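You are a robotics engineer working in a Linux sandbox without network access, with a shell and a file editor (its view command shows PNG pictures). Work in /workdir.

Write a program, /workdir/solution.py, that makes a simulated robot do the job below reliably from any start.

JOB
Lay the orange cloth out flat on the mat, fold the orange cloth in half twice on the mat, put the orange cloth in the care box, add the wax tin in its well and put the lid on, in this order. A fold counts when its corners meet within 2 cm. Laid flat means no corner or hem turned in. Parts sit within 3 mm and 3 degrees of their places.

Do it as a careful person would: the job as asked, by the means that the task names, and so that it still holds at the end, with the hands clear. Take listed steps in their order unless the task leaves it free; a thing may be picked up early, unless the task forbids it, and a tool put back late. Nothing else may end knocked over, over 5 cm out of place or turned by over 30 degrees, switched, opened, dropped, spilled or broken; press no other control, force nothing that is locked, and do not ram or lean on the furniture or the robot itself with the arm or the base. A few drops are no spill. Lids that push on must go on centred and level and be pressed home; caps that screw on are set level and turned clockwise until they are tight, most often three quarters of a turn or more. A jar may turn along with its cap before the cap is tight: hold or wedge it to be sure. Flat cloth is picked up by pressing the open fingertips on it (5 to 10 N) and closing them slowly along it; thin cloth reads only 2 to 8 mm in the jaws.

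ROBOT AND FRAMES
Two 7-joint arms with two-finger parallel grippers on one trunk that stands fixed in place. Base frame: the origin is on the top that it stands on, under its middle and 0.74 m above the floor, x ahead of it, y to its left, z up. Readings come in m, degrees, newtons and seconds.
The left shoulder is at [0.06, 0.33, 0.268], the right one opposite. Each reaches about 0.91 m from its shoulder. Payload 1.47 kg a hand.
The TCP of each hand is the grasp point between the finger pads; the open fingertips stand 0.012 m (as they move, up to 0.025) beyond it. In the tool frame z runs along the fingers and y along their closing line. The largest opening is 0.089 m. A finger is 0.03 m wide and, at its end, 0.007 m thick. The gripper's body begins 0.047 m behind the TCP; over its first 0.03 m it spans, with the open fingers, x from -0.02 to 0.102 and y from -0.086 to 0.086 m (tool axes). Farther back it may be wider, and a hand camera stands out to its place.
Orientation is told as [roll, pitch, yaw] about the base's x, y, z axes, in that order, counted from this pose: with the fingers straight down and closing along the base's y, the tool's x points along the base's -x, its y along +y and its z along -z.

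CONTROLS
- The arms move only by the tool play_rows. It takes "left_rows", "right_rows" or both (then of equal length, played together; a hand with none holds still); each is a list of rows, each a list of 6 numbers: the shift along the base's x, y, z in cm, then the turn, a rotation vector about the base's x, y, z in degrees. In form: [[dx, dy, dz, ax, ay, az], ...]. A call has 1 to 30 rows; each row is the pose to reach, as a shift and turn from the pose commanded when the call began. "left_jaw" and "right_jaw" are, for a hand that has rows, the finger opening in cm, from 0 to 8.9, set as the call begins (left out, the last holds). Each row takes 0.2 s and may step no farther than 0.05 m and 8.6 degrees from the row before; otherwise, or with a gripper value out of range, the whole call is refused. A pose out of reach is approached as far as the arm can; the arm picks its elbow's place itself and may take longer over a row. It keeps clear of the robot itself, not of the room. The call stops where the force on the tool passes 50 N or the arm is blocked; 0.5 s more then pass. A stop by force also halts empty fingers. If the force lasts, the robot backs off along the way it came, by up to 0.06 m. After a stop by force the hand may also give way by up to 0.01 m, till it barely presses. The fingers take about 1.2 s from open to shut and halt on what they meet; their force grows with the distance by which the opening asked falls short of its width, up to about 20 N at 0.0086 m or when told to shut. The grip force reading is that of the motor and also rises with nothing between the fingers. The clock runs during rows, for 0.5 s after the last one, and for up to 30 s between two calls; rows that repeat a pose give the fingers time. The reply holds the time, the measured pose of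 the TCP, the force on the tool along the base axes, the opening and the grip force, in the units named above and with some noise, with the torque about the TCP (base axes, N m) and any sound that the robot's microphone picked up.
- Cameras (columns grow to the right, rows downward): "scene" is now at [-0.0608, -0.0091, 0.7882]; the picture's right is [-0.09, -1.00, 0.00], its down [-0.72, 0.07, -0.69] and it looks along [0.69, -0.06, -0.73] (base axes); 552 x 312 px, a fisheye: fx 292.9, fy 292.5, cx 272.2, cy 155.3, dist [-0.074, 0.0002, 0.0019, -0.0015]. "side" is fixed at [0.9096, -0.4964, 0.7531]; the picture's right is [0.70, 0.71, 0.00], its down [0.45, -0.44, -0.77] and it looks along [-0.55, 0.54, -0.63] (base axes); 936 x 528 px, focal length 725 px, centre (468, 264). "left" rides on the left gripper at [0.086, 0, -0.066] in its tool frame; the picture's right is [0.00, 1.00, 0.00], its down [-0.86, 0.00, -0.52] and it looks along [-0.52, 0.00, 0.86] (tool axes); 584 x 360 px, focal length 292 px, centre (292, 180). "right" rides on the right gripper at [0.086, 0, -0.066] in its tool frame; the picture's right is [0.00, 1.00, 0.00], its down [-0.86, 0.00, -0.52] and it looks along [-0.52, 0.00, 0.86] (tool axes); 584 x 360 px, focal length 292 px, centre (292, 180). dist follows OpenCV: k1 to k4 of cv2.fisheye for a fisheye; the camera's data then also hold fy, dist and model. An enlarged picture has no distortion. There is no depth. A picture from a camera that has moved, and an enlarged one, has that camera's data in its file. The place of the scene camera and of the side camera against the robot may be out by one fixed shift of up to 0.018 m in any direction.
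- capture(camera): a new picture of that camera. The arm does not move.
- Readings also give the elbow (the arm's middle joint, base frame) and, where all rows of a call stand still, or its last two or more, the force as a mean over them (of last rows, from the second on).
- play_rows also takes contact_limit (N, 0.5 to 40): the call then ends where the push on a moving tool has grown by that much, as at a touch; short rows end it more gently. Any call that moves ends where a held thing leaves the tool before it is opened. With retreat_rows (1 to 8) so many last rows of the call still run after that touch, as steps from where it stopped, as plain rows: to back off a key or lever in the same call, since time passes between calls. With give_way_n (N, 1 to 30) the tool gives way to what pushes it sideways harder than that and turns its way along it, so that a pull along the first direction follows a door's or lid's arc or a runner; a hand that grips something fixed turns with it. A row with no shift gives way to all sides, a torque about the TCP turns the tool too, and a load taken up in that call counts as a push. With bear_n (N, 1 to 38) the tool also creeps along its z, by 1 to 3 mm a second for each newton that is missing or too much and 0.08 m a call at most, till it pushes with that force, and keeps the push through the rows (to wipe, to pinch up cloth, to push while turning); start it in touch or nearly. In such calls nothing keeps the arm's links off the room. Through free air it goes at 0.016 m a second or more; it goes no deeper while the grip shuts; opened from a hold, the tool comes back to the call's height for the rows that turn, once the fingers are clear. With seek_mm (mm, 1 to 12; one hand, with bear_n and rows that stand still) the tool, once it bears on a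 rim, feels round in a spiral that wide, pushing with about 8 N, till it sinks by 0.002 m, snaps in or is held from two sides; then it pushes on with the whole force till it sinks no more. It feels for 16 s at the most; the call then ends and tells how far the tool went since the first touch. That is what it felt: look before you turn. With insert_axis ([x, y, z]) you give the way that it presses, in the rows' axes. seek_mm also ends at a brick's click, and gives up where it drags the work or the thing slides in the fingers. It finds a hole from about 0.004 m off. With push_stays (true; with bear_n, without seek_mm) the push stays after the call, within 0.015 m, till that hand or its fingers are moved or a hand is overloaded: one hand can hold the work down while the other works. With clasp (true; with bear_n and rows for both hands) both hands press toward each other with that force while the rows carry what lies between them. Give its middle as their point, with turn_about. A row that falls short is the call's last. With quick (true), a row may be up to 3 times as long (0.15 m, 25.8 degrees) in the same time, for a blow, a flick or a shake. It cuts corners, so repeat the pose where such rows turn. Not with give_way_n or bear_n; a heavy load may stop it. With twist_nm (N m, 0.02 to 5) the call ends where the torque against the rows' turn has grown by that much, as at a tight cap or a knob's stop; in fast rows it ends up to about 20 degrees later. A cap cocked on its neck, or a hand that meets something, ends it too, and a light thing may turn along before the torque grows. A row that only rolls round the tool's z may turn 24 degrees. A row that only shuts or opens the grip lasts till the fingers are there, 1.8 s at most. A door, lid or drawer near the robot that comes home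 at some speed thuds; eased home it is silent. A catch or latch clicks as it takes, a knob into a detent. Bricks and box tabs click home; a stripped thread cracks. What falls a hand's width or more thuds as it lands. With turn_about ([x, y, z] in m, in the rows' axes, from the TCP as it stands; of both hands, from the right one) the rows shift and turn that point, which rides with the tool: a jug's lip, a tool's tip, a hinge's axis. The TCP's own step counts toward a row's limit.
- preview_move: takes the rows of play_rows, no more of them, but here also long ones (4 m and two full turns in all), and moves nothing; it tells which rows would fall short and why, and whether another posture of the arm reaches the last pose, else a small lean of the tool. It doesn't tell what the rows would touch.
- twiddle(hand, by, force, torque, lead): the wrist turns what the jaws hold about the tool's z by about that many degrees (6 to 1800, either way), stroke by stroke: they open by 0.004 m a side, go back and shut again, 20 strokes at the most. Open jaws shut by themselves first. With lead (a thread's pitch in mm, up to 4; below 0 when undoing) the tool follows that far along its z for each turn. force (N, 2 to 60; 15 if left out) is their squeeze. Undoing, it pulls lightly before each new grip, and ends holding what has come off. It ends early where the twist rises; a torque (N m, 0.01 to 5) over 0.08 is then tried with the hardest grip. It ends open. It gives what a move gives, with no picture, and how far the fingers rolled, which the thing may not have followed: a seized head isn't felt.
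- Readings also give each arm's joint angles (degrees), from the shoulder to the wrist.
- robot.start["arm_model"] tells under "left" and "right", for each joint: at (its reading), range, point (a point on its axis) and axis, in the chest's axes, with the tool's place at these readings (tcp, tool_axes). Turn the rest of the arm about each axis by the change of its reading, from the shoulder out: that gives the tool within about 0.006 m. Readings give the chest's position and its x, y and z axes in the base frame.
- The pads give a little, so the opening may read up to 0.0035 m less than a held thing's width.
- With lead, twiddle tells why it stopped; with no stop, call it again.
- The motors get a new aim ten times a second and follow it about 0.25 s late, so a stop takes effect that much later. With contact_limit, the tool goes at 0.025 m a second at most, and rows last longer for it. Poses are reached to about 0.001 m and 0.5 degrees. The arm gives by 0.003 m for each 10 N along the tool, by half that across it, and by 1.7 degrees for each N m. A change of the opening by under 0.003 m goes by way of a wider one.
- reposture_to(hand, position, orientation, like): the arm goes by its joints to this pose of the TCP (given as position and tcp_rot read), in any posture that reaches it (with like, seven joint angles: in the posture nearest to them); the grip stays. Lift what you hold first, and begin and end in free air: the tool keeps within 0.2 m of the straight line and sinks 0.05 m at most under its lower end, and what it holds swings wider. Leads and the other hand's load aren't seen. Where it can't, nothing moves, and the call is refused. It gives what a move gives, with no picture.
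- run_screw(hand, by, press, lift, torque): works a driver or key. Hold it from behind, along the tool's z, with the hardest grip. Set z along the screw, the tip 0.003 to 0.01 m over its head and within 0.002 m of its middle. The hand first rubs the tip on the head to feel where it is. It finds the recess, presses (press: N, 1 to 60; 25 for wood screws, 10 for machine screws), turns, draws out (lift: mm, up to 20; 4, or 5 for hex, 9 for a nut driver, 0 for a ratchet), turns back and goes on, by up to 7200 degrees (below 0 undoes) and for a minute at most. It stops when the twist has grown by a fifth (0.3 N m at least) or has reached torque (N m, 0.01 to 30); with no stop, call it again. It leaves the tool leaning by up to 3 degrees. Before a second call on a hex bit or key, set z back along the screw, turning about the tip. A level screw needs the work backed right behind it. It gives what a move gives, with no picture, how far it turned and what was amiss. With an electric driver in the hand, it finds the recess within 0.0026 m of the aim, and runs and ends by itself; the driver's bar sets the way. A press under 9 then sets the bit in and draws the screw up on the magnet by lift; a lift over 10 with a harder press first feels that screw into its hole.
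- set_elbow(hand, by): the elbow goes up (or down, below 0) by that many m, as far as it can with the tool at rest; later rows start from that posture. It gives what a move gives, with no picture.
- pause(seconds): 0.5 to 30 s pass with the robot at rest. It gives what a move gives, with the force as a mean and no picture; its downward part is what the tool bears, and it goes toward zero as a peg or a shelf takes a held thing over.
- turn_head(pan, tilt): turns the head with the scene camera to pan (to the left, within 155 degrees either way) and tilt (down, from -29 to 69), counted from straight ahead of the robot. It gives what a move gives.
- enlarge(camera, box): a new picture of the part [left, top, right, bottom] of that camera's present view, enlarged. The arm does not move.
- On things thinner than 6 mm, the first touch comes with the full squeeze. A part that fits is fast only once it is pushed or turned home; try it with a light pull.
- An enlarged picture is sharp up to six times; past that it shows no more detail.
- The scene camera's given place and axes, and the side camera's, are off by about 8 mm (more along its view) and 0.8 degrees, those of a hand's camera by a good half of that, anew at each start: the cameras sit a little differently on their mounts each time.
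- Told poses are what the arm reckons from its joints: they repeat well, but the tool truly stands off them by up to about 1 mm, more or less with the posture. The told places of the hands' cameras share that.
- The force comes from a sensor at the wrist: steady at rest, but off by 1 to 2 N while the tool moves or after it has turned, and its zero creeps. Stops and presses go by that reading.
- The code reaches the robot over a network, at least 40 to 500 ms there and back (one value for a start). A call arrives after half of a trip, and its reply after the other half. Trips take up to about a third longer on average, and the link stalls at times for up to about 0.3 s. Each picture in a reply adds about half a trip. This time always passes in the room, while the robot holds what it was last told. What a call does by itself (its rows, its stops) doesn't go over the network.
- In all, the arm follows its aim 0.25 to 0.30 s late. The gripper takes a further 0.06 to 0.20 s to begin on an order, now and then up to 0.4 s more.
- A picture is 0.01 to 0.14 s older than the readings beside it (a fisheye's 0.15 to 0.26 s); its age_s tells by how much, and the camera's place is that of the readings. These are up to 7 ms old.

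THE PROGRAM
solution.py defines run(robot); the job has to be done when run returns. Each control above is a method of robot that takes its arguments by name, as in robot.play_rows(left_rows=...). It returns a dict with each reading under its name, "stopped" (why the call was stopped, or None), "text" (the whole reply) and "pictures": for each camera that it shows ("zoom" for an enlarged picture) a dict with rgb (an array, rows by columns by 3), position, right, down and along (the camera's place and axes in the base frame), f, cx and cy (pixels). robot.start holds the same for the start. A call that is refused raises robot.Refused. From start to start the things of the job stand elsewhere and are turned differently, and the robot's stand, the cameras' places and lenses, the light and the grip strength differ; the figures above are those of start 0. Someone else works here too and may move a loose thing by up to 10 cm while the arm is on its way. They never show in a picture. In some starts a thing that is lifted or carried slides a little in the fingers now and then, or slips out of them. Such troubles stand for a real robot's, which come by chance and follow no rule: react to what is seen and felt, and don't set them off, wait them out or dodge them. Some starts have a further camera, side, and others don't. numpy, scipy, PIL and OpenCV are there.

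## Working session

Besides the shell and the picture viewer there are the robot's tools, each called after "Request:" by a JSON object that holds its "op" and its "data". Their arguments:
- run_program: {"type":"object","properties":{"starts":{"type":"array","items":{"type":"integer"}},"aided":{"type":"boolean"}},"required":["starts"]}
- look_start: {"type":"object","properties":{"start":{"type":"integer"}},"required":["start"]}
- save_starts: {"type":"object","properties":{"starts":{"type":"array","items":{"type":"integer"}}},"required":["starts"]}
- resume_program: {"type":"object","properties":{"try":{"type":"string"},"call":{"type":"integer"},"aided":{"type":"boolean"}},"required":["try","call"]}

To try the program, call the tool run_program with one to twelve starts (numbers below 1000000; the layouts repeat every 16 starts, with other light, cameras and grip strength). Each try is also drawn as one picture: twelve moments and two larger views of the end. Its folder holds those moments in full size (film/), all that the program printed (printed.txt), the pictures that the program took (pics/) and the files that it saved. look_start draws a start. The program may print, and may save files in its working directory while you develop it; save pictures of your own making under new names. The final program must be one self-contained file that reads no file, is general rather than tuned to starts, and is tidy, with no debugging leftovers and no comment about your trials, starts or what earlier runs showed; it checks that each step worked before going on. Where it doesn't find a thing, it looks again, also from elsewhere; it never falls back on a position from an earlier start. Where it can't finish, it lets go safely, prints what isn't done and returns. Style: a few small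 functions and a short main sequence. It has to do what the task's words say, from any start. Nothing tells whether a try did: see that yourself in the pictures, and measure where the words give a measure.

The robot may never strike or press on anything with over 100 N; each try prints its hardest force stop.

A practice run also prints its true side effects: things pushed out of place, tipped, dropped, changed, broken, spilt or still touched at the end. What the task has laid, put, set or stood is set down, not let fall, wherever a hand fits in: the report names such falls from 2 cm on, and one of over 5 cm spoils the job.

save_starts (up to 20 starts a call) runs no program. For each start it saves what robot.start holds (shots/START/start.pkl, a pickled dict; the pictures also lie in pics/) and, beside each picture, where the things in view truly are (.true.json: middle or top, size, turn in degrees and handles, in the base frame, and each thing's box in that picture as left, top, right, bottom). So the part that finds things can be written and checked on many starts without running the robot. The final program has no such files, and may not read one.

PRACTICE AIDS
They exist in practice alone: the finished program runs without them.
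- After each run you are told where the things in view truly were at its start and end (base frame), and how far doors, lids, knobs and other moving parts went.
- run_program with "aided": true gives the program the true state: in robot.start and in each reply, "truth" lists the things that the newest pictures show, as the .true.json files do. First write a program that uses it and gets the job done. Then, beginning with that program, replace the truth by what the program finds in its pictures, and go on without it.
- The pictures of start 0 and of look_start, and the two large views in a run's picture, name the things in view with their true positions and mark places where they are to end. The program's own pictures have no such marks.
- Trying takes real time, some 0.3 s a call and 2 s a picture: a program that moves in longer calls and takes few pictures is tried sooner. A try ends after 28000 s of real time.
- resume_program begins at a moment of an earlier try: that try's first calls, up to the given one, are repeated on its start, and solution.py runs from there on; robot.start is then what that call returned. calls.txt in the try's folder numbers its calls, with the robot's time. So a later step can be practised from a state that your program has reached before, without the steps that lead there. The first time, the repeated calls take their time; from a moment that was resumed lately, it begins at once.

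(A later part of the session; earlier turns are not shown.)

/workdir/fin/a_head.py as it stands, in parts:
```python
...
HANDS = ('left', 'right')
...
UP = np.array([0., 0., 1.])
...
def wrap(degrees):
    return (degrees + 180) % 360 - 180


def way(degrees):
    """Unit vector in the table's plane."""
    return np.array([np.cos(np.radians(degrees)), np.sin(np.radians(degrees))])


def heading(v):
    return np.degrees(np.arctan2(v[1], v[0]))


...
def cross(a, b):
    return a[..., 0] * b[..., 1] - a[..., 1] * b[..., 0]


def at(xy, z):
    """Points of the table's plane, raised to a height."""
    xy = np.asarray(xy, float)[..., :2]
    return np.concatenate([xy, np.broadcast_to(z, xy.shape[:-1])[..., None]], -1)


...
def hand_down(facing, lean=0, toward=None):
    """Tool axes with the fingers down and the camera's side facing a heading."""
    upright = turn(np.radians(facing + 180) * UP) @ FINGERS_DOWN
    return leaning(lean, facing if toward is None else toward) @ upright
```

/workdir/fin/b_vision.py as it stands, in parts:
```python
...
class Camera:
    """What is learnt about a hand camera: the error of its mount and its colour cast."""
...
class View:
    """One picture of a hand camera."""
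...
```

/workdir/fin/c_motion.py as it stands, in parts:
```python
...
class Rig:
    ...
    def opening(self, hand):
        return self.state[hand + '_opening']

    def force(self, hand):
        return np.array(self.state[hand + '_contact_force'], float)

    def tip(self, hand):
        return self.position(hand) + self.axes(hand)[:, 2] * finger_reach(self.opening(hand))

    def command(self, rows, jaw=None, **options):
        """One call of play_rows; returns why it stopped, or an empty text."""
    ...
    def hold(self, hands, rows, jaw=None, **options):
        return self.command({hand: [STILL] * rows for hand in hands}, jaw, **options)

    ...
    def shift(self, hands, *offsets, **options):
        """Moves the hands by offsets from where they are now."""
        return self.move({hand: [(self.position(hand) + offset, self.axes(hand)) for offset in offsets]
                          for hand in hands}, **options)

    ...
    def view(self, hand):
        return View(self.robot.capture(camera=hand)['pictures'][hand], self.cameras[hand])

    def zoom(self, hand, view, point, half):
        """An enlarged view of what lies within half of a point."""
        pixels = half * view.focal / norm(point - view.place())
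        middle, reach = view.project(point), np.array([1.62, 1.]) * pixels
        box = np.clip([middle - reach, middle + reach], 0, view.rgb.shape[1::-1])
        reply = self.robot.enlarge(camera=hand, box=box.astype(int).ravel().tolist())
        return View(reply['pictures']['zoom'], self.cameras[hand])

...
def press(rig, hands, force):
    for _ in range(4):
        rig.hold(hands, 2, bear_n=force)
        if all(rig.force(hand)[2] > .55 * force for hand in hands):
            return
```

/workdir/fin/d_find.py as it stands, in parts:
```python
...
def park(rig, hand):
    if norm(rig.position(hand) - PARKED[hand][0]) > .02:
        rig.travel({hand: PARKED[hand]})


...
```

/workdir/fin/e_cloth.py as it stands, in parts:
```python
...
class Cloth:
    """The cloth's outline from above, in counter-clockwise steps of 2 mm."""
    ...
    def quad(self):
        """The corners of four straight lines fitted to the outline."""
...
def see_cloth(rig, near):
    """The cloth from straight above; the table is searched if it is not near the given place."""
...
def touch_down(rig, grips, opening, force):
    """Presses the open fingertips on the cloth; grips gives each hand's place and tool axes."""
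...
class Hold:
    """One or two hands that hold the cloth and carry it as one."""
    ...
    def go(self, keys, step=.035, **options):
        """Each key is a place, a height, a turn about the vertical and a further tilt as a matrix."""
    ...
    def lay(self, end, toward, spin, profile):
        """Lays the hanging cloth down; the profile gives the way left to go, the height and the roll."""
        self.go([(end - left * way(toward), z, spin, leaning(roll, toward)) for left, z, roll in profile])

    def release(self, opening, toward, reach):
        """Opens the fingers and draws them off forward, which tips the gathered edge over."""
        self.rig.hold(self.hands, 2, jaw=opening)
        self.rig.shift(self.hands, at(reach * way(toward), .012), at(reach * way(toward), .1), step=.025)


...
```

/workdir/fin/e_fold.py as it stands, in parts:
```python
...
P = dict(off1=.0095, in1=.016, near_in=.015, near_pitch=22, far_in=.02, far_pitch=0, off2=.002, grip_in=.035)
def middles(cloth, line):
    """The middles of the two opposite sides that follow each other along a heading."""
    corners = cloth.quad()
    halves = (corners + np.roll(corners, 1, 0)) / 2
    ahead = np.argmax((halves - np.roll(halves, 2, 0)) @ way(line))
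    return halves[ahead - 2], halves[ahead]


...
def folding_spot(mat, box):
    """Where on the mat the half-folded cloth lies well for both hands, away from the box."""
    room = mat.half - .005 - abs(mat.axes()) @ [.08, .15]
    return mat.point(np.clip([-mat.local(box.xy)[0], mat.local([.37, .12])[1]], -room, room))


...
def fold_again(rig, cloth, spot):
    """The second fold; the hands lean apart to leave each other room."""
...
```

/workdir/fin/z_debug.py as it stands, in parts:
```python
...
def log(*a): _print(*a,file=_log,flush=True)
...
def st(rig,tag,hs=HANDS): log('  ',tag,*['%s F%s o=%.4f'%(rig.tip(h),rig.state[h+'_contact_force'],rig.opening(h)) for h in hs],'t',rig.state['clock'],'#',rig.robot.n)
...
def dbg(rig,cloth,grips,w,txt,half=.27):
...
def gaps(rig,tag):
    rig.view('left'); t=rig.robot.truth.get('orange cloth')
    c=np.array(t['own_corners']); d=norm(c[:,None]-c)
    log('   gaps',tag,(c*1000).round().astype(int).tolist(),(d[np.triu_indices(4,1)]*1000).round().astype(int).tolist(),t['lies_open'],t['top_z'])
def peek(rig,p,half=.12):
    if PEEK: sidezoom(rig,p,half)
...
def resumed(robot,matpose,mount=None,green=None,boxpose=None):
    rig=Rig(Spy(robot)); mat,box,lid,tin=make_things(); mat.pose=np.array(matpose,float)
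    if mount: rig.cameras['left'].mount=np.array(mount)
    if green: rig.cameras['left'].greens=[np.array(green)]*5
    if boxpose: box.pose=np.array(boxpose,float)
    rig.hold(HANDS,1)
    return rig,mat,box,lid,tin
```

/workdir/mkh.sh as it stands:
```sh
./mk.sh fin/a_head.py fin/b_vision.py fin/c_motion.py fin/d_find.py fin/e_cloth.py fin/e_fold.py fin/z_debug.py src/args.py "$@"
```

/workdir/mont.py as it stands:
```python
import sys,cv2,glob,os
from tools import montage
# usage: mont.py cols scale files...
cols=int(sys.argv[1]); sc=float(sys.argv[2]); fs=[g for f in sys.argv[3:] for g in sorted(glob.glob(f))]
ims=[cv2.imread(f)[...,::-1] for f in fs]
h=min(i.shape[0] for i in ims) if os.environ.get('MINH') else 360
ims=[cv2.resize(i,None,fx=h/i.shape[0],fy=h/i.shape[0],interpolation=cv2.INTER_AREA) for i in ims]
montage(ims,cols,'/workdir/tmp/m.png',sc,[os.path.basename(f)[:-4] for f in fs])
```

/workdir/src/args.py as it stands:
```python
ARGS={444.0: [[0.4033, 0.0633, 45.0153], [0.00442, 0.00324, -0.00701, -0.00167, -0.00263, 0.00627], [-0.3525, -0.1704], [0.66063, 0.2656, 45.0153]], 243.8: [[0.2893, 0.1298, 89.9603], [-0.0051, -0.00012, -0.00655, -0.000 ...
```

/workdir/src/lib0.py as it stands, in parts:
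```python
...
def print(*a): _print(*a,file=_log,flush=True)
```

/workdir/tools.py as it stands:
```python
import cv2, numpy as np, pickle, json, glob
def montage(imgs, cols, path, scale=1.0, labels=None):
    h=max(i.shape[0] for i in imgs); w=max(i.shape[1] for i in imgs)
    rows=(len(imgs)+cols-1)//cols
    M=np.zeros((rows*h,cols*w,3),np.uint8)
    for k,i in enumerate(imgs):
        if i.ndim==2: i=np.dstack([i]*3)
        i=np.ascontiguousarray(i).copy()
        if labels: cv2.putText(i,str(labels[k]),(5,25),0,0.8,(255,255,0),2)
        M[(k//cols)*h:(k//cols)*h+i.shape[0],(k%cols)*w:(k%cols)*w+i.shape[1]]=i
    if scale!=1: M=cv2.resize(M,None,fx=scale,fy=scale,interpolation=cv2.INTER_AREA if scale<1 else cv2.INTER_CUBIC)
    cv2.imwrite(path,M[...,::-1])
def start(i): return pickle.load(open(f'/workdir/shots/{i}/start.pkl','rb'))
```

```bash
cd /workdir && cat fin/f_parts.py src/f2.py src/g1.py; ls runs | tail -20; cat runs/034*/log.txt; cat runs/034*/calls.txt | tail -50
```

```text
# ---------------------------------------------------------------- tin and lid

WELL, BOX_FLOOR = np.array([.0673, .0963]), .005
TIN_GRIP, TIN_ROLL = .01, 14
KNOB_TOP, KNOB_WIDTH, PLUG_DEPTH = .039, .027, .005


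def in_reach(hand, pose):
    return (.175 < stretch(hand, *pose) < .62
            and abs(wrap(split(pose[1])[0] - bearing(hand, pose[0]))) < 140)


def is_clear(rig, hand, pose):
    """Whether the arm gets down to a pose without meeting the robot itself."""
    rotation = np.degrees(swing(rig.axes(hand), pose[1]))
    rows = [[*100 * (pose[0] + rise * UP - rig.position(hand)), *rotation] for rise in (.12, 0)]
    return 'every row is in reach' in rig.robot.preview_move(**{hand + '_rows': np.round(rows, 2).tolist()})['text']


def grasps(hand, tip, width, pitches):
    """Poses of the tool that close level on an upright round thing, the plainest first."""
    for pitch in pitches:
        for twist in (0, -30, 30, -60, 60, -90, 90):
            pose = tip_pose(tip, hand_down(bearing(hand, tip) + twist, pitch), width)
            if in_reach(hand, pose):
                yield pose


def take(rig, hand, thing, pose, width):
    """Grips the thing at a pose, unless a last look shows that it has moved; tells whether it is held."""
    seen = thing.pose.copy()
    rig.travel({hand: (pose[0] + .1 * UP, pose[1])}, WIDE)
    if thing.round and (not sight(thing, rig.view(hand), seen[:2]) or norm(thing.xy - seen[:2]) > .008):
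        return False
    thing.pose = seen
    blocked = rig.move({hand: [(pose[0] + .03 * UP, pose[1])]}, .03, jaw=width + .03) \
        or rig.move({hand: [pose]}, .01, contact_limit=8)
    if not blocked:
        rig.hold([hand], 2, jaw=width + .004)
        rig.hold([hand], 4, jaw=0)
    if blocked or not holds(rig, hand, width):
        let_go(rig, [hand], width + .03)
        return False
    return True


def holds(rig, hand, width):
    return -.007 < rig.opening(hand) - width < .004


def carry(rig, hand, pose, height, width):
    """Takes a held thing, lifted by a height, to above a pose."""
    level = max(rig.position(hand)[2] + .03, pose[0][2] + height)
    rig.move({hand: [(at(rig.position(hand), level), rig.axes(hand))]}, .025)
    rig.travel({hand: (at(pose[0], level), pose[1])}, step=.035)
    if not holds(rig, hand, width):
        raise Trouble('a carried thing slipped out')


def set_down(rig, hand, pose):
    """Lowers a held thing to a pose, the last part by feel."""
    rig.move({hand: [(pose[0] + .015 * UP, pose[1])]}, .02)
    rig.move({hand: [pose]}, .004, contact_limit=4)


def rub_home(rig, hand, home, force):
    """Presses on a part and rubs it round in growing circles until the fingertips are down at a height."""
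    for radius in (.002, .0035, .006, None):
        press(rig, [hand], force)
        log('   rub', radius, rig.tip(hand)[2] - home, rig.force(hand))
        if rig.tip(hand)[2] < home + .002 or radius is None:
            return rig.tip(hand)[2] < home + .002
        rows = [[*100 * radius * way(side), 0, 0, 0, 0] for side in range(0, 361, 30)] + [STILL]
        rig.command({hand: rows}, bear_n=force)


def well_poses(box, pitch):
    """Poses that hold the tin over its well, rolled so that the outer finger clears the box's wall."""
    roll = leaning(TIN_ROLL, box.yaw)
    foot = at(box.point(WELL + OFF), BOX_FLOOR + .002 + .023 * np.sin(np.radians(TIN_ROLL)))
    poses = [tip_pose(foot + roll @ UP * (.032 - TIN_GRIP), roll @ hand_down(box.yaw + side, pitch), .046)
             for side in (-90, 90)]
    return [pose for pose in poses if in_reach('left', pose)]


def tin_tip(tin, mat):
    return at(tin.xy, tin.top - TIN_GRIP + mat.top * (abs(mat.local(tin.xy)) < mat.half).all())


def hand_over_tin(rig, tin, mat):
    """The right hand stands the tin on the mat, where the left one reaches it."""
    find(rig, tin, .3, 'right')
    pitches = sorted(range(-40, 41, 5), key=abs)
    pose = next((pose for pose in grasps('right', tin_tip(tin, mat) - .006 * UP, .046, pitches)
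                 if is_clear(rig, 'right', pose)), None)
    if pose is None:
        raise Trouble('the wax tin is out of reach')
    if take(rig, 'right', tin, pose, .046):
        spot = mat.xy + .09 * unit(SHOULDER['right'] - mat.xy)
        spin = turn(np.radians(bearing('right', spot) - split(pose[1])[0]) * UP)
        goal = at(spot, mat.top - .002) + spin @ (pose[0] - at(tin.xy, 0)), spin @ pose[1]
        carry(rig, 'right', goal, .03, .046)
        set_down(rig, 'right', goal)
        let_go(rig, ['right'], .07)
        tin.pose[:2] = spot


def put_tin(rig, tin, box, mat):
    """One go at standing the tin in its well; tells whether it sits there."""
    if norm(tin.xy - box.point(WELL)) > .02:
        if tin.xy[1] < .02:
            hand_over_tin(rig, tin, mat)
            return False
        find(rig, box, .38)
        find(rig, tin, .3)
        plans = ((pose, goal) for pitch in sorted(range(-25, 26, 5), key=abs) for goal in well_poses(box, pitch)[:1]
                 for pose in grasps('left', tin_tip(tin, mat), .046, [pitch]) if is_clear(rig, 'left', pose))
        pose, goal = next(plans, (None, None))
        if pose is None:
            hand_over_tin(rig, tin, mat)
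            return False
        if not take(rig, 'left', tin, pose, .046):
            return False
        carry(rig, 'left', goal, .07, .046)
        set_down(rig, 'left', goal); st(rig, 'tin down', ['left']); log('   goal', goal[0] - rig.position('left')); rig.view('left'); sidezoom(rig, goal[0], .06)
        rig.hold(['left'], 3, jaw=.051); st(rig, 'tin open', ['left']); rig.view('left'); log(rig.robot.truth['wax tin'], rig.robot.truth['care box'])
        rig.shift(['left'], -.03 * goal[1][:, 2], .07 * UP - .03 * goal[1][:, 2], step=.02)
        tin.pose[:2] = box.point(WELL)
    home = BOX_FLOOR + tin.top
    axes = leaned('left', at(tin.xy, home), hand_down(split(rig.axes('left'))[0]))
    rig.travel({'left': tip_pose(at(tin.xy, .1), axes, 0)}, 0)
    rig.hold(['left'], 2)
    rig.move({'left': [tip_pose(at(tin.xy, home + .012), axes, 0)]}, .02)
    rig.move({'left': [tip_pose(at(tin.xy, home), axes, 0)]}, .004, contact_limit=3)
    seated = rub_home(rig, 'left', home, 5)
    rig.shift(['left'], .1 * UP)
    return seated


def read_lid(lid, view):
    """Turns the lid's frame so that its large lettering is at the front, like the box's."""
    x, y = np.meshgrid(np.arange(-.07, .07, .001), np.arange(.055, .1, .001))
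    grey = view.rgb.mean(2).astype(np.float32)
    ink = [sample(cv2.blur(grey, (9, 9)) - grey, view.project(at(lid.point(np.dstack([x, side * y])), lid.top))).std()
           for side in (-1, 1)]
    log('   ink', ink)
    lid.pose[2] += 180 * (ink[1] > ink[0])


def put_lid(rig, lid, box):
    """One go at putting the lid on; tells whether it sits."""
    find(rig, box, .38)
    read_lid(lid, find(rig, lid, .42))
    spin = turn(np.radians(box.yaw - lid.yaw) * UP)
    tip = at(lid.xy, KNOB_TOP - .018)
    plans = []
    for pitch in sorted(range(-30, 31, 5), key=abs):
        for twist in range(-135, 136, 15):
            pose = tip_pose(tip, hand_down(bearing('left', tip) + twist, pitch), KNOB_WIDTH)
            goal = at(box.xy, box.top - PLUG_DEPTH) + spin @ (pose[0] - at(lid.xy, 0)), spin @ pose[1]
            if in_reach('left', pose) and in_reach('left', goal):
                plans.append((abs(pitch) + .05 * max(abs(twist), abs(wrap(split(goal[1])[0] - bearing('left', box.xy)))), pose, goal))
    if not plans:
        raise Trouble('the lid is out of reach')
    _, pose, goal = min(plans, key=lambda plan: plan[0])
    log('   lid plan', split(pose[1]), split(goal[1]), lid.pose - true_pose(rig, lid), box.pose - true_pose(rig, box))
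    if not take(rig, 'left', lid, pose, KNOB_WIDTH):
        return False
    st(rig, 'lid held', ['left']); rig.view('left')
    carry(rig, 'left', goal, .03, KNOB_WIDTH); st(rig, 'lid over', ['left']); rig.view('left'); sidezoom(rig, goal[0], .13); log(rig.robot.truth['box lid'])
    set_down(rig, 'left', goal); st(rig, 'lid down', ['left']); log('   goal', goal[0] - rig.position('left'))
    seated = rub_home(rig, 'left', tip[2] + box.top - PLUG_DEPTH, 6)
    let_go(rig, ['left'], .06); sidezoom(rig, goal[0], .13)
    return seated


OFF=np.array([.001,0])
def run(robot):
    rig=Rig(Spy(robot)); mat,box,lid,tin=make_things()
    survey(rig,mat,[box,lid,tin])
    for t in (mat,box,lid,tin): log(t.name,t.pose-true_pose(rig,t))
    for k in range(4):
        try:
            ok=put_tin(rig,tin,box,mat); log('put_tin',ok,rig.state['clock'])
            if ok: break
        except Trouble as e: log('TROUBLE',e); let_go(rig,HANDS,.07)
    try: log('put_lid',put_lid(rig,lid,box),rig.state['clock'])
    except Trouble as e: log('TROUBLE',e)
    rig.look('left',box.xy,.42); log(rig.robot.truth['box lid'],rig.robot.truth['care box'])
MOVES=10
def run(robot):
    rig,mat,box,lid,tin,views=quick(robot)
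    chance=np.random.default_rng(0)
    try: lay_flat(rig,mat,spot_cloth(views),chance); print('flat',_N[0],rig.state['clock'])
    except Trouble as e: log('TROUBLE',e); print(e)
029_start3
029_start4
029_start5
029_start6
029_start9
030_start0
030_start10
030_start13
030_start4
030_start5
030_start9
031_start0
031_start10
031_start13
031_start4
031_start5
031_start9
032_start12
033_start5
034_start5
#0 call 3 t 268 fold 1 share 1.008
   own  [[0.209, 0.052, 0.004], [0.416, 0.263, 0.004], [0.623, 0.056, 0.004], [0.422, -0.152, 0.004]] 1.0 0.011
   quad [0.2933 0.3003 0.2924 0.299 ] [0.006  0.0027 0.0011 0.006 ]
   pinch [0.5012 0.1539 0.0044] F[1.6, -2.5, 8.4] o=0.0028 [ 0.3205 -0.0325  0.0042] F[1.8, -2.0, 9.2] o=0.0043 t 283.8 # 8
   hang [0.2208 0.1954 0.1625] F[0.0, 0.9, -1.1] o=0.0028 [ 0.2223 -0.0675  0.1659] F[0.0, 0.2, 0.3] o=0.0024 t 287.8 # 9
   elbow left [-0.162   0.0398] [-0.0782, 0.4112, 0.519] [32.1, -42.5, 5.3, 126.4, 5.8, 70.0, -5.1]
   gaps HALF [[299, -86, 6], [298, 210, 6], [296, 211, 4], [297, -85, 5]] [296, 297, 2, 3, 295, 296] 0.52 0.014
#1 call 17 t 304 fold 2 share 0.507
   own  [[0.299, -0.086, 0.006], [0.298, 0.21, 0.006], [0.296, 0.211, 0.004], [0.297, -0.085, 0.005]] 0.52 0.014
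   pinch [0.4241 0.0608 0.0051] F[0.5, 3.8, 8.8] o=0.0097 [0.3117 0.0615 0.0093] F[1.0, -2.6, 10.3] o=0.0028 t 320.6 # 22
   hang [ 0.4182 -0.1009  0.1644] F[-0.3, 0.2, -0.2] o=0.0024 [ 0.3062 -0.1027  0.1643] F[-0.1, 0.2, -0.2] o=0.0024 t 324.6 # 23
   gaps hang [[297, -120, 34], [305, -94, 31], [390, -40, 4], [367, -82, 4]] [27, 126, 85, 104, 69, 48] 0.13 0.178
   gaps down [[297, -30, 8], [301, -32, 6], [388, -39, 4], [360, -78, 4]] [5, 92, 79, 87, 75, 48] 0.29 0.044
   elbow left [-0.1812 -0.0069] [-0.086, 0.3991, 0.5181] [27.7, -42.8, 7.7, 126.4, 8.8, 70.4, -7.7]
   gaps QUARTER [[295, -31, 9], [301, -32, 6], [388, -39, 4], [360, -78, 4]] [7, 93, 80, 87, 75, 48] 0.3 0.04
#2 call 36 t 345 Q share 0.292
   own  [[0.295, -0.031, 0.009], [0.301, -0.032, 0.006], [0.388, -0.039, 0.004], [0.36, -0.078, 0.004]] 0.3 0.04
95 241.6 s play_rows
96 241.8 s capture
97 245.3 s play_rows
98 246.5 s set_elbow
99 247.7 s play_rows
100 250.2 s play_rows
101 251.3 s play_rows
102 255.1 s play_rows
103 256.2 s play_rows
104 258.4 s play_rows
105 262.4 s play_rows
106 264.8 s play_rows
107 266.0 s set_elbow
108 266.2 s capture
109 267.3 s play_rows
110 268.2 s play_rows
111 268.5 s capture
112 272.9 s play_rows
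113 274.0 s play_rows
114 276.3 s play_rows
115 277.5 s play_rows
116 283.8 s play_rows
117 287.8 s play_rows
118 290.6 s play_rows
119 292.1 s play_rows
120 294.1 s play_rows
121 298.4 s play_rows
122 303.0 s play_rows
123 304.3 s set_elbow
124 304.5 s capture
125 304.9 s capture
126 311.8 s play_rows
127 313.2 s play_rows
128 315.5 s play_rows
129 316.6 s play_rows
130 320.6 s play_rows
131 324.6 s play_rows
132 324.8 s capture
133 325.1 s capture
134 325.4 s enlarge
135 329.2 s play_rows
136 329.4 s capture
137 331.3 s play_rows
138 333.2 s play_rows
139 340.0 s play_rows
140 341.5 s play_rows
141 343.6 s play_rows
142 345.0 s set_elbow
143 345.2 s capture
144 345.7 s capture
```

```bash
cd /workdir && cat src/args.py && cat > src/h2.py <<'EOF'
MOVES=10
def corners(rig):
    rig.view('right'); t=rig.robot.truth['orange cloth']; return np.array(t['own_corners'])
def probe(rig,xy,axes,force,tag,opening=.06,steps=0):
    H=['right']; c0=corners(rig)
    touch_down(rig,{'right':(xy,axes)},opening,force); z0=rig.tip('right')[2]; f0=rig.force('right')
    for o in np.linspace(opening,0,steps+2)[1:-1]: rig.hold(H,1,jaw=o,bear_n=force)
    if rig.hold(H,4,jaw=0,bear_n=force): rig.hold(H,4,jaw=0)
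    c1=corners(rig); o=rig.opening('right')
    log(tag,'z0 %.4f'%z0,f0,'o %.4f'%o,'moved',((c1-c0)*1000).round().astype(int).tolist(),'t',rig.state['clock'])
    rig.hold(H,5,jaw=opening+.004,bear_n=9); rig.shift(H,.05*UP)
    log('    back',(corners(rig)*1000).round().astype(int).tolist())
def run(robot):
    rig,mat,box,lid,tin=resumed(robot,*ARGS[min(ARGS,key=lambda t:abs(t-266.2))])
    park(rig,'left')
    edge=np.array([.2965,.0625]); X=np.array([1.,0])
    probe(rig,edge+.025*X,hand_down(180),9,'v9')
    probe(rig,edge+.025*X,hand_down(180),22,'v22')
    probe(rig,edge+.025*X,hand_down(180),4,'v4')
    probe(rig,edge+.025*X,hand_down(180),9,'v9slow',steps=6)
    for pitch,out in ((35,.001),(35,.004),(48,.002)):
        probe(rig,edge+(.015*np.cos(np.radians(pitch))-out)*X,hand_down(180,-pitch),9,'p%d out %.3f'%(pitch,out))
EOF
./mkh.sh src/h2.py
```

```text
ARGS={444.0: [[0.4033, 0.0633, 45.0153], [0.00442, 0.00324, -0.00701, -0.00167, -0.00263, 0.00627], [-0.3525, -0.1704], [0.66063, 0.2656, 45.0153]], 243.8: [[0.2893, 0.1298, 89.9603], [-0.0051, -0.00012, -0.00655, -0.00023, 0.00393, 0.0033], [-0.2694, -0.2165], [0.32853, 0.45477, 89.9603]], 275.0: [[0.4037, 0.0631, 45.0512], [0.00566, -0.00757, -0.00555, -0.00168, -0.00189, -0.01145], [-0.2594, -0.1975], [0.66091, 0.26556, 45.0512]], 266.2: [[0.40342, 0.06335, 44.95545], [0.00277, 0.00067, -0.0049, 0.0013, 0.00233, -0.00406], [-0.31987, -0.16255], [0.66097, 0.26538, 44.95545]]}
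12:45:40
```

Request:
{"op": "resume_program", "data": {"try": "034_start5", "call": 124, "aided": true}}

```text
start 5: the program ran to its end; ended at 441 s after 83 calls; force stops 0; side effects: none; picture: runs/035_start5/film.png
truly, at the start (base frame, m): orange cloth middle [0.236, -0.235, 0.024], its own corners [[0.205, -0.338, 0.001], [0.241, -0.246, 0.006], [0.192, -0.133, 0.001], [0.259, -0.289, 0.027]], 19% lying open; mat top [0.403, 0.064, 0.003], turned 45.0 degrees; care box top [0.681, 0.245, 0.005], turned 45.0 degrees; wax tin middle [0.091, -0.183, 0.016], turned 107.0 degrees; box lid middle [0.493, 0.57, 0.02], turned -161.0 degrees; oil flask middle [0.57, 0.312, 0.018], turned 45.0 degrees; care box middle [0.66, 0.266, 0.028], turned 45.0 degrees
truly, at the end (base frame, m): orange cloth middle [0.357, 0.066, 0.008], its own corners [[0.271, -0.032, 0.004], [0.283, 0.179, 0.006], [0.281, 0.191, 0.004], [0.287, -0.069, 0.01]], 48% lying open; mat top [0.403, 0.064, 0.003], turned 45.0 degrees; care box top [0.681, 0.245, 0.005], turned 45.0 degrees; wax tin middle [0.091, -0.183, 0.016], turned 107.0 degrees; box lid middle [0.493, 0.57, 0.02], turned -161.0 degrees; oil flask middle [0.57, 0.312, 0.018], turned 45.0 degrees; care box middle [0.66, 0.266, 0.028], turned 45.0 degrees
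```

```bash
cd /workdir; cat runs/035_start5/log.txt; ls runs/035_start5/pics | head -40
```

```text
   elbow left [-0.144   0.0221] [-0.0769, 0.322, 0.5321] [-7.8, -37.2, -12.0, 137.1, -7.4, 79.7, 3.8]
v9 z0 0.0049 [-2.5 -3.2 11.9] o 0.0041 moved [[-23, 34, -2], [-14, -22, -2], [0, 0, 2], [0, 0, 5]] t 327.9
    back [[292, -76, 6], [297, 209, 6], [296, 211, 4], [297, -85, 7]]
v22 z0 0.0048 [-3.9 -3.9 18.7] o 0.0024 moved [[-13, 26, -2], [-11, -20, -2], [0, 0, 3], [0, 0, 3]] t 342.6
    back [[278, -55, 4], [297, 209, 6], [296, 211, 4], [297, -85, 10]]
v4 z0 0.0054 [-0.6 -0.6  3.4] o 0.0024 moved [[1, -1, 0], [-13, -20, -2], [0, 0, 3], [0, 0, 0]] t 357.8
   STOP #32 362.1 stopped in row 2 (right hand): the held thing left the tool; the commanded pose is now the measured one
    back [[278, -55, 4], [297, 208, 6], [296, 211, 4], [297, -85, 10]]
v9slow z0 0.0049 [-2.5 -3.   9.7] o 0.0088 moved [[0, 0, 0], [-11, -19, -2], [0, 0, 3], [0, 0, 0]] t 384.8
   STOP #49 389.0 stopped in row 2 (right hand): the held thing left the tool; the commanded pose is now the measured one
    back [[278, -55, 4], [292, 199, 5], [296, 211, 5], [297, -85, 10]]
p35 out 0.001 z0 0.0132 [-3.9 -1.9  9.6] o 0.0041 moved [[-16, 26, 0], [-7, -17, -1], [-1, -1, 2], [-10, 15, -1]] t 404.1
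   STOP #60 408.8 stopped in row 2 (right hand): the held thing left the tool; the commanded pose is now the measured one
    back [[263, -31, 4], [286, 187, 4], [295, 210, 7], [287, -70, 10]]
p35 out 0.004 z0 0.0129 [-5.  -1.7  9.3] o 0.0000 moved [[-3, 27, 0], [7, 12, 1], [0, 0, -3], [1, 0, 1]] t 420.5
   STOP #71 424.8 stopped in row 2 (right hand): the held thing left the tool; the commanded pose is now the measured one
    back [[264, -32, 4], [294, 201, 5], [295, 210, 4], [288, -71, 11]]
p48 out 0.002 z0 0.0154 [-4.8 -2.5  8.7] o 0.0048 moved [[5, 27, 0], [-13, -22, 0], [-14, -19, 1], [-2, 3, -2]] t 436.3
    back [[271, -32, 4], [283, 179, 6], [281, 191, 4], [287, -69, 10]]
158_left.json
158_left.png
162_right.json
162_right.png
169_right.json
169_right.png
172_right.json
172_right.png
173_right.json
173_right.png
180_right.json
180_right.png
183_right.json
183_right.png
184_right.json
184_right.png
191_right.json
191_right.png
195_right.json
195_right.png
196_right.json
196_right.png
209_right.json
209_right.png
213_right.json
213_right.png
214_right.json
214_right.png
221_right.json
221_right.png
225_right.json
225_right.png
226_right.json
226_right.png
233_right.json
233_right.png
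237_right.json
237_right.png
238_right.json
238_right.png
```

```bash
cd /workdir && cat > src/h3.py <<'EOF'
MOVES=10
def corners(rig):
    rig.view('right'); t=rig.robot.truth['orange cloth']; return np.array(t['own_corners'])
def slide(rig,hands,offset,force,rows):
    rig.command({hand:[[*100*share*offset,0,0,0,0] for share in np.arange(1,rows+1)/rows] for hand in hands},bear_n=force)
def run(robot):
    rig,mat,box,lid,tin=resumed(robot,*ARGS[min(ARGS,key=lambda t:abs(t-266.2))])
    spot=folding_spot(mat,box)
    cloth=Cloth(rig.view('left'),spot)
    near,far=middles(cloth,0); line=heading(far-near); log(near,far,line)
    park(rig,'left')
    axes=hand_down(line+180,-22)
    touch_down(rig,{'right':(near+.028*way(line),axes)},.06,5); st(rig,'touch',['right'])
    slide(rig,['right'],.018*way(line),5,5); st(rig,'slid',['right'])
    rig.shift(['right'],.06*UP); log((corners(rig)*1000).round().astype(int).tolist())
    peek(rig,at(near,0),.08); rig.zoom('right',rig.view('right'),at(near,.005),.05)
    P['near_in']=.019
    fold_again(rig,cloth,spot)
    cloth=see_cloth(rig,spot); gaps(rig,'QUARTER')
    dbg(rig,cloth,{},0,'Q',.17)
EOF
./mkh.sh src/h3.py
```

```text
12:56:56
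```

Request:
{"op": "resume_program", "data": {"try": "034_start5", "call": 124, "aided": true}}

```text
start 5: the program ran to its end; ended at 363 s after 33 calls; force stops 0; side effects: none; picture: runs/036_start5/film.png
truly, at the start (base frame, m): orange cloth middle [0.236, -0.235, 0.024], its own corners [[0.205, -0.338, 0.001], [0.241, -0.246, 0.006], [0.192, -0.133, 0.001], [0.259, -0.289, 0.027]], 19% lying open; mat top [0.403, 0.064, 0.003], turned 45.0 degrees; care box top [0.681, 0.245, 0.005], turned 45.0 degrees; wax tin middle [0.091, -0.183, 0.016], turned 107.0 degrees; box lid middle [0.493, 0.57, 0.02], turned -161.0 degrees; oil flask middle [0.57, 0.312, 0.018], turned 45.0 degrees; care box middle [0.66, 0.266, 0.028], turned 45.0 degrees
truly, at the end (base frame, m): orange cloth middle [0.36, 0.037, 0.012], its own corners [[0.33, -0.026, 0.009], [0.296, -0.022, 0.004], [0.278, -0.033, 0.004], [0.296, -0.036, 0.01]], 27% lying open; mat top [0.403, 0.064, 0.003], turned 45.0 degrees; care box top [0.681, 0.245, 0.005], turned 45.0 degrees; wax tin middle [0.091, -0.183, 0.016], turned 107.0 degrees; box lid middle [0.493, 0.57, 0.02], turned -161.0 degrees
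```

```bash
cd /workdir; cat runs/036_start5/log.txt; ls runs/036_start5/pics/*.png
```

```text
[0.2917 0.0615] [0.4417 0.0618] 0.1498457
   elbow left [-0.145   0.0221] [-0.0779, 0.3239, 0.532] [-7.3, -37.4, -12.5, 137.2, -7.5, 79.7, 3.9]
   touch [0.3209 0.0628 0.0104] F[-1.4, -0.8, 4.0] o=0.0601 t 321.6 # 8
   slid [0.3393 0.062  0.0105] F[-1.3, 0.3, 2.0] o=0.0596 t 323.4 # 9
[[300, -81, 6], [299, 204, 6], [296, 211, 4], [297, -85, 4]]
#0 call 15 t 324 fold 2 share 0.507
   own  [[0.3, -0.081, 0.006], [0.299, 0.204, 0.006], [0.296, 0.211, 0.004], [0.297, -0.085, 0.004]] 0.52 0.017
   pinch [0.4257 0.0575 0.0057] F[1.5, -0.6, 8.8] o=0.0120 [0.3134 0.0598 0.0086] F[-1.3, -2.6, 9.5] o=0.0052 t 340.1 # 20
   hang [ 0.4176 -0.0998  0.1636] F[0.1, 0.1, -0.2] o=0.0108 [ 0.308  -0.1026  0.1663] F[0.3, 0.3, 0.1] o=0.0048 t 343.2 # 21
   gaps hang [[334, -132, 44], [302, -95, 39], [279, -97, 30], [296, -111, 28]] [49, 67, 46, 25, 20, 22] 0.13 0.184
   gaps down [[334, -28, 10], [296, -22, 4], [278, -32, 4], [296, -36, 10]] [39, 56, 39, 21, 15, 19] 0.26 0.051
   elbow left [-0.1869 -0.032 ] [-0.1081, 0.3549, 0.5119] [13.4, -44.6, 15.7, 125.7, 17.8, 72.7, -15.4]
   gaps QUARTER [[330, -26, 9], [296, -22, 4], [278, -33, 4], [296, -36, 10]] [35, 53, 35, 21, 15, 19] 0.27 0.042
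#1 call 33 t 362 Q share 0.255
   own  [[0.33, -0.026, 0.009], [0.296, -0.022, 0.004], [0.278, -0.033, 0.004], [0.296, -0.036, 0.01]] 0.27 0.042
runs/036_start5/pics/159_left.png
runs/036_start5/pics/161_left.png
runs/036_start5/pics/171_right.png
runs/036_start5/pics/172_side.png
runs/036_start5/pics/173_zoom.png
runs/036_start5/pics/174_right.png
runs/036_start5/pics/175_zoom.png
runs/036_start5/pics/183_left.png
runs/036_start5/pics/184_zoom.png
runs/036_start5/pics/186_left.png
runs/036_start5/pics/194_left.png
runs/036_start5/pics/195_left.png
```

```bash
cd /workdir/runs/036_start5 && python3 ../../mont.py 3 0.75 pics/173_zoom.png pics/175_zoom.png pics/184_zoom.png pics/183_left.png dbg_01.png pics/186_left.png
```

```text
(no output)
```

View /workdir/tmp/m.png

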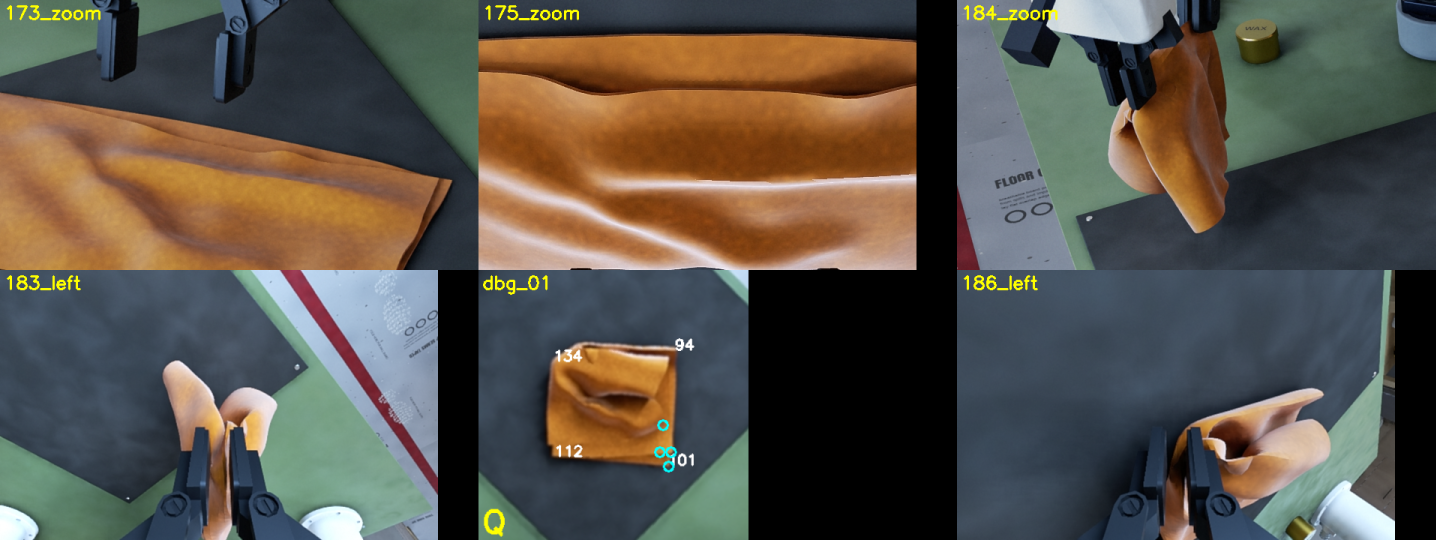

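```bash
cd /workdir && cat tools.py | head -40; cat > tmp/t6.py <<'EOF'
import sys,json,numpy as np
sys.path.insert(0,'/workdir')
src=''.join(open('/workdir/fin/'+f).read() for f in ('a_head.py','b_vision.py','c_motion.py','d_find.py','e_cloth.py'))
exec(src); exec(open('/workdir/src/args.py').read())
from PIL import Image
def load(p,cam):
    d=json.load(open(p+'.json')); d['rgb']=np.array(Image.open(p+'.png').convert('RGB'))
    return d
cam=Camera(); a=ARGS[266.2]; cam.mount=np.array(a[1]); cam.greens=[np.array(a[2])]*5
d=load('/workdir/runs/036_start5/pics/159_left',cam); print({k:v for k,v in d.items() if k!='rgb'})
v=View(d,cam); c=Cloth(v,np.array([.37,.06]))
o=c.outline
for y in np.arange(-.08,.21,.02):
    s=o[abs(o[:,1]-y)<.003]; print('%.2f'%y,s[:,0].min().round(4),s[:,0].max().round(4))
print(o[:,1].min(),o[:,1].max(),c.quad())
EOF
python3 tmp/t6.py
```

```text
import cv2, numpy as np, pickle, json, glob
def montage(imgs, cols, path, scale=1.0, labels=None):
    h=max(i.shape[0] for i in imgs); w=max(i.shape[1] for i in imgs)
    rows=(len(imgs)+cols-1)//cols
    M=np.zeros((rows*h,cols*w,3),np.uint8)
    for k,i in enumerate(imgs):
        if i.ndim==2: i=np.dstack([i]*3)
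        i=np.ascontiguousarray(i).copy()
        if labels: cv2.putText(i,str(labels[k]),(5,25),0,0.8,(255,255,0),2)
        M[(k//cols)*h:(k//cols)*h+i.shape[0],(k%cols)*w:(k%cols)*w+i.shape[1]]=i
    if scale!=1: M=cv2.resize(M,None,fx=scale,fy=scale,interpolation=cv2.INTER_AREA if scale<1 else cv2.INTER_CUBIC)
    cv2.imwrite(path,M[...,::-1])
def start(i): return pickle.load(open(f'/workdir/shots/{i}/start.pkl','rb'))
{'position': [0.361, 0.0665, 0.5408], 'right': [-0.6578, -0.7533, -0.0009], 'down': [-0.7505, 0.6552, 0.0863], 'along': [-0.0644, 0.0575, -0.9963], 'f': 292.5, 'cx': 292.0, 'cy': 180.0, 'age_s': 0.051}
-0.08 0.296 0.445
-0.06 0.295 0.4444
-0.04 0.293 0.444
-0.02 0.292 0.442
0.00 0.29 0.4407
0.02 0.289 0.439
0.04 0.289 0.438
0.06 0.289 0.437
0.08 0.289 0.436
0.10 0.2893 0.4381
0.12 0.2903 0.4408
0.14 0.292 0.442
0.16 0.2924 0.4439
0.18 0.2932 0.4443
0.20 0.2954 0.445
-0.08894380508002313 0.21200000000000002 [[ 0.29229185  0.2121399 ]
 [ 0.29082215 -0.08887848]
 [ 0.44059646 -0.08346429]
 [ 0.44219002  0.20743106]]
```

```bash
cd /workdir && cat > src/h3.py <<'EOF'
MOVES=10
def corners(rig):
    rig.view('right'); t=rig.robot.truth['orange cloth']; return np.array(t['own_corners'])
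def slide(rig,hands,offset,force,rows):
    rig.command({hand:[[*100*share*offset,0,0,0,0] for share in np.arange(1,rows+1)/rows] for hand in hands},bear_n=force)
def rim(cloth,xy,line):
    d=cloth.outline-xy; s=d[(abs(abs(cross(way(line),d))-.03)<.008)&(abs(d@way(line))<.04)]
    return xy+np.median(s@way(line))*way(line)
def run(robot):
    rig,mat,box,lid,tin=resumed(robot,*ARGS[min(ARGS,key=lambda t:abs(t-266.2))])
    spot=folding_spot(mat,box)
    cloth=Cloth(rig.view('left'),spot)
    near,far=middles(cloth,0); line=heading(far-near); near,far=rim(cloth,near,line),rim(cloth,far,line); log(near,far,line)
    u=way(line); pitch=25; heel=.015*np.cos(np.radians(pitch)); drag=.009
    grips={'left':(far-.04*u,hand_down(line)),'right':(near+(heel+.009)*u,hand_down(line+180,-pitch))}
    touch_down(rig,grips,.06,6); st(rig,'touch')
    slide(rig,HANDS,drag*u,6,4); st(rig,'slid')
    rig.shift(['right'],.01*UP,at(-(drag+.007)*u,.01),at(-(drag+.007)*u,.001),step=.01); st(rig,'moved')
    rig.zoom('right',rig.view('right'),at(near,.005),.05); peek(rig,at((near+far)/2,0),.1); log((corners(rig)*1000).round().astype(int).tolist())
    press(rig,HANDS,9); st(rig,'pressed')
    if rig.hold(HANDS,4,jaw=0,bear_n=9): rig.hold(HANDS,4,jaw=0)
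    st(rig,'pinched'); log((corners(rig)*1000).round().astype(int).tolist()); peek(rig,at((near+far)/2,0),.1)
    hold=Hold(rig,HANDS); end=spot+[0,.035]; toward=90
    spin = wrap(toward + 90 - hold.line + 90) % 180 - 90
    hold.go([(hold.middle, .06, 0, np.eye(3)), (hold.middle, .16, 0, np.eye(3)),
             (end - .2 * way(toward), .17, spin, np.eye(3))], .03); st(rig, 'hang'); gaps(rig, 'hang'); peek(rig, at(end - .2 * way(toward), .09))
    hold.lay(end, toward, spin, ((.195, .135, -5), (.13, .1, -15), (.06, .05, -25), (0, .016, -30))); gaps(rig, 'down')
    hold.release(.02, toward, .035)
    cloth=see_cloth(rig,spot); gaps(rig,'QUARTER'); peek(rig,at(cloth.middle,0),.1)
    dbg(rig,cloth,{},0,'Q',.17)
EOF
./mkh.sh src/h3.py
```

```text
13:08:59
```

Request:
{"op": "resume_program", "data": {"try": "034_start5", "call": 124, "aided": true}}

```text
start 5: the program ran to its end; ended at 355 s after 32 calls; force stops 0; side effects: none; picture: runs/037_start5/film.png
truly, at the start (base frame, m): orange cloth middle [0.236, -0.235, 0.024], its own corners [[0.205, -0.338, 0.001], [0.241, -0.246, 0.006], [0.192, -0.133, 0.001], [0.259, -0.289, 0.027]], 19% lying open; mat top [0.403, 0.064, 0.003], turned 45.0 degrees; care box top [0.681, 0.245, 0.005], turned 45.0 degrees; wax tin middle [0.091, -0.183, 0.016], turned 107.0 degrees; box lid middle [0.493, 0.57, 0.02], turned -161.0 degrees; oil flask middle [0.57, 0.312, 0.018], turned 45.0 degrees; care box middle [0.66, 0.266, 0.028], turned 45.0 degrees
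truly, at the end (base frame, m): orange cloth middle [0.37, 0.042, 0.013], its own corners [[0.314, -0.021, 0.008], [0.333, -0.031, 0.004], [0.31, -0.029, 0.004], [0.295, -0.025, 0.008]], 25% lying open; mat top [0.403, 0.064, 0.003], turned 45.0 degrees; care box top [0.681, 0.245, 0.005], turned 45.0 degrees; wax tin middle [0.091, -0.183, 0.016], turned 107.0 degrees; box lid middle [0.493, 0.57, 0.02], turned -161.0 degrees
```

```bash
cd /workdir/runs/037_start5; cat log.txt; python3 ../../mont.py 3 0.75 pics/*zoom.png dbg_00.png
```

```text
[0.2897 0.0614] [0.4382 0.0618] 0.1498457
   touch [0.399  0.0612 0.0051] F[-0.6, 0.7, 7.5] o=0.0603 [0.3145 0.062  0.0105] F[-1.1, -0.6, 3.9] o=0.0601 t 319.4 # 7
   slid [0.4057 0.061  0.005 ] F[-3.9, 0.0, 6.3] o=0.0592 [0.3218 0.0626 0.0103] F[-3.0, -0.3, 4.8] o=0.0601 t 321.0 # 8
   moved [0.4058 0.061  0.005 ] F[-3.8, -0.1, 6.4] o=0.0592 [0.3075 0.0611 0.0102] F[-0.4, -0.6, 2.9] o=0.0596 t 322.7 # 9
[[302, -82, 6], [300, 202, 6], [296, 211, 4], [297, -84, 5]]
   pressed [0.4058 0.0607 0.005 ] F[-5.0, 1.1, 10.1] o=0.0601 [0.3076 0.0614 0.01  ] F[-1.9, -2.0, 7.3] o=0.0603 t 325.5 # 15
   pinched [0.4083 0.0615 0.0056] F[-1.6, 2.0, 8.9] o=0.0071 [0.3108 0.0599 0.01  ] F[0.9, -3.4, 8.0] o=0.0036 t 328.9 # 16
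[[308, -67, 6], [304, 148, 6], [285, 154, 4], [292, -68, 9]]
   hang [ 0.4125 -0.1001  0.1651] F[-1.8, 0.1, -0.3] o=0.0028 [ 0.3147 -0.1005  0.1661] F[1.7, 0.2, -0.4] o=0.0032 t 333.5 # 19
   gaps hang [[315, -116, 42], [336, -86, 48], [313, -93, 33], [299, -102, 32]] [37, 25, 23, 28, 43, 17] 0.13 0.183
   gaps down [[315, -21, 8], [333, -31, 4], [311, -30, 4], [295, -26, 8]] [21, 11, 21, 22, 39, 17] 0.23 0.05
   elbow left [-0.1818 -0.0102] [-0.0871, 0.3961, 0.5178] [26.8, -42.8, 8.2, 126.2, 9.3, 70.5, -7.6]
   gaps QUARTER [[314, -21, 8], [333, -31, 4], [310, -29, 4], [295, -25, 8]] [22, 10, 19, 23, 39, 16] 0.25 0.045
#0 call 32 t 353 Q share 0.235
   own  [[0.314, -0.021, 0.008], [0.333, -0.031, 0.004], [0.31, -0.029, 0.004], [0.295, -0.025, 0.008]] 0.25 0.045
```

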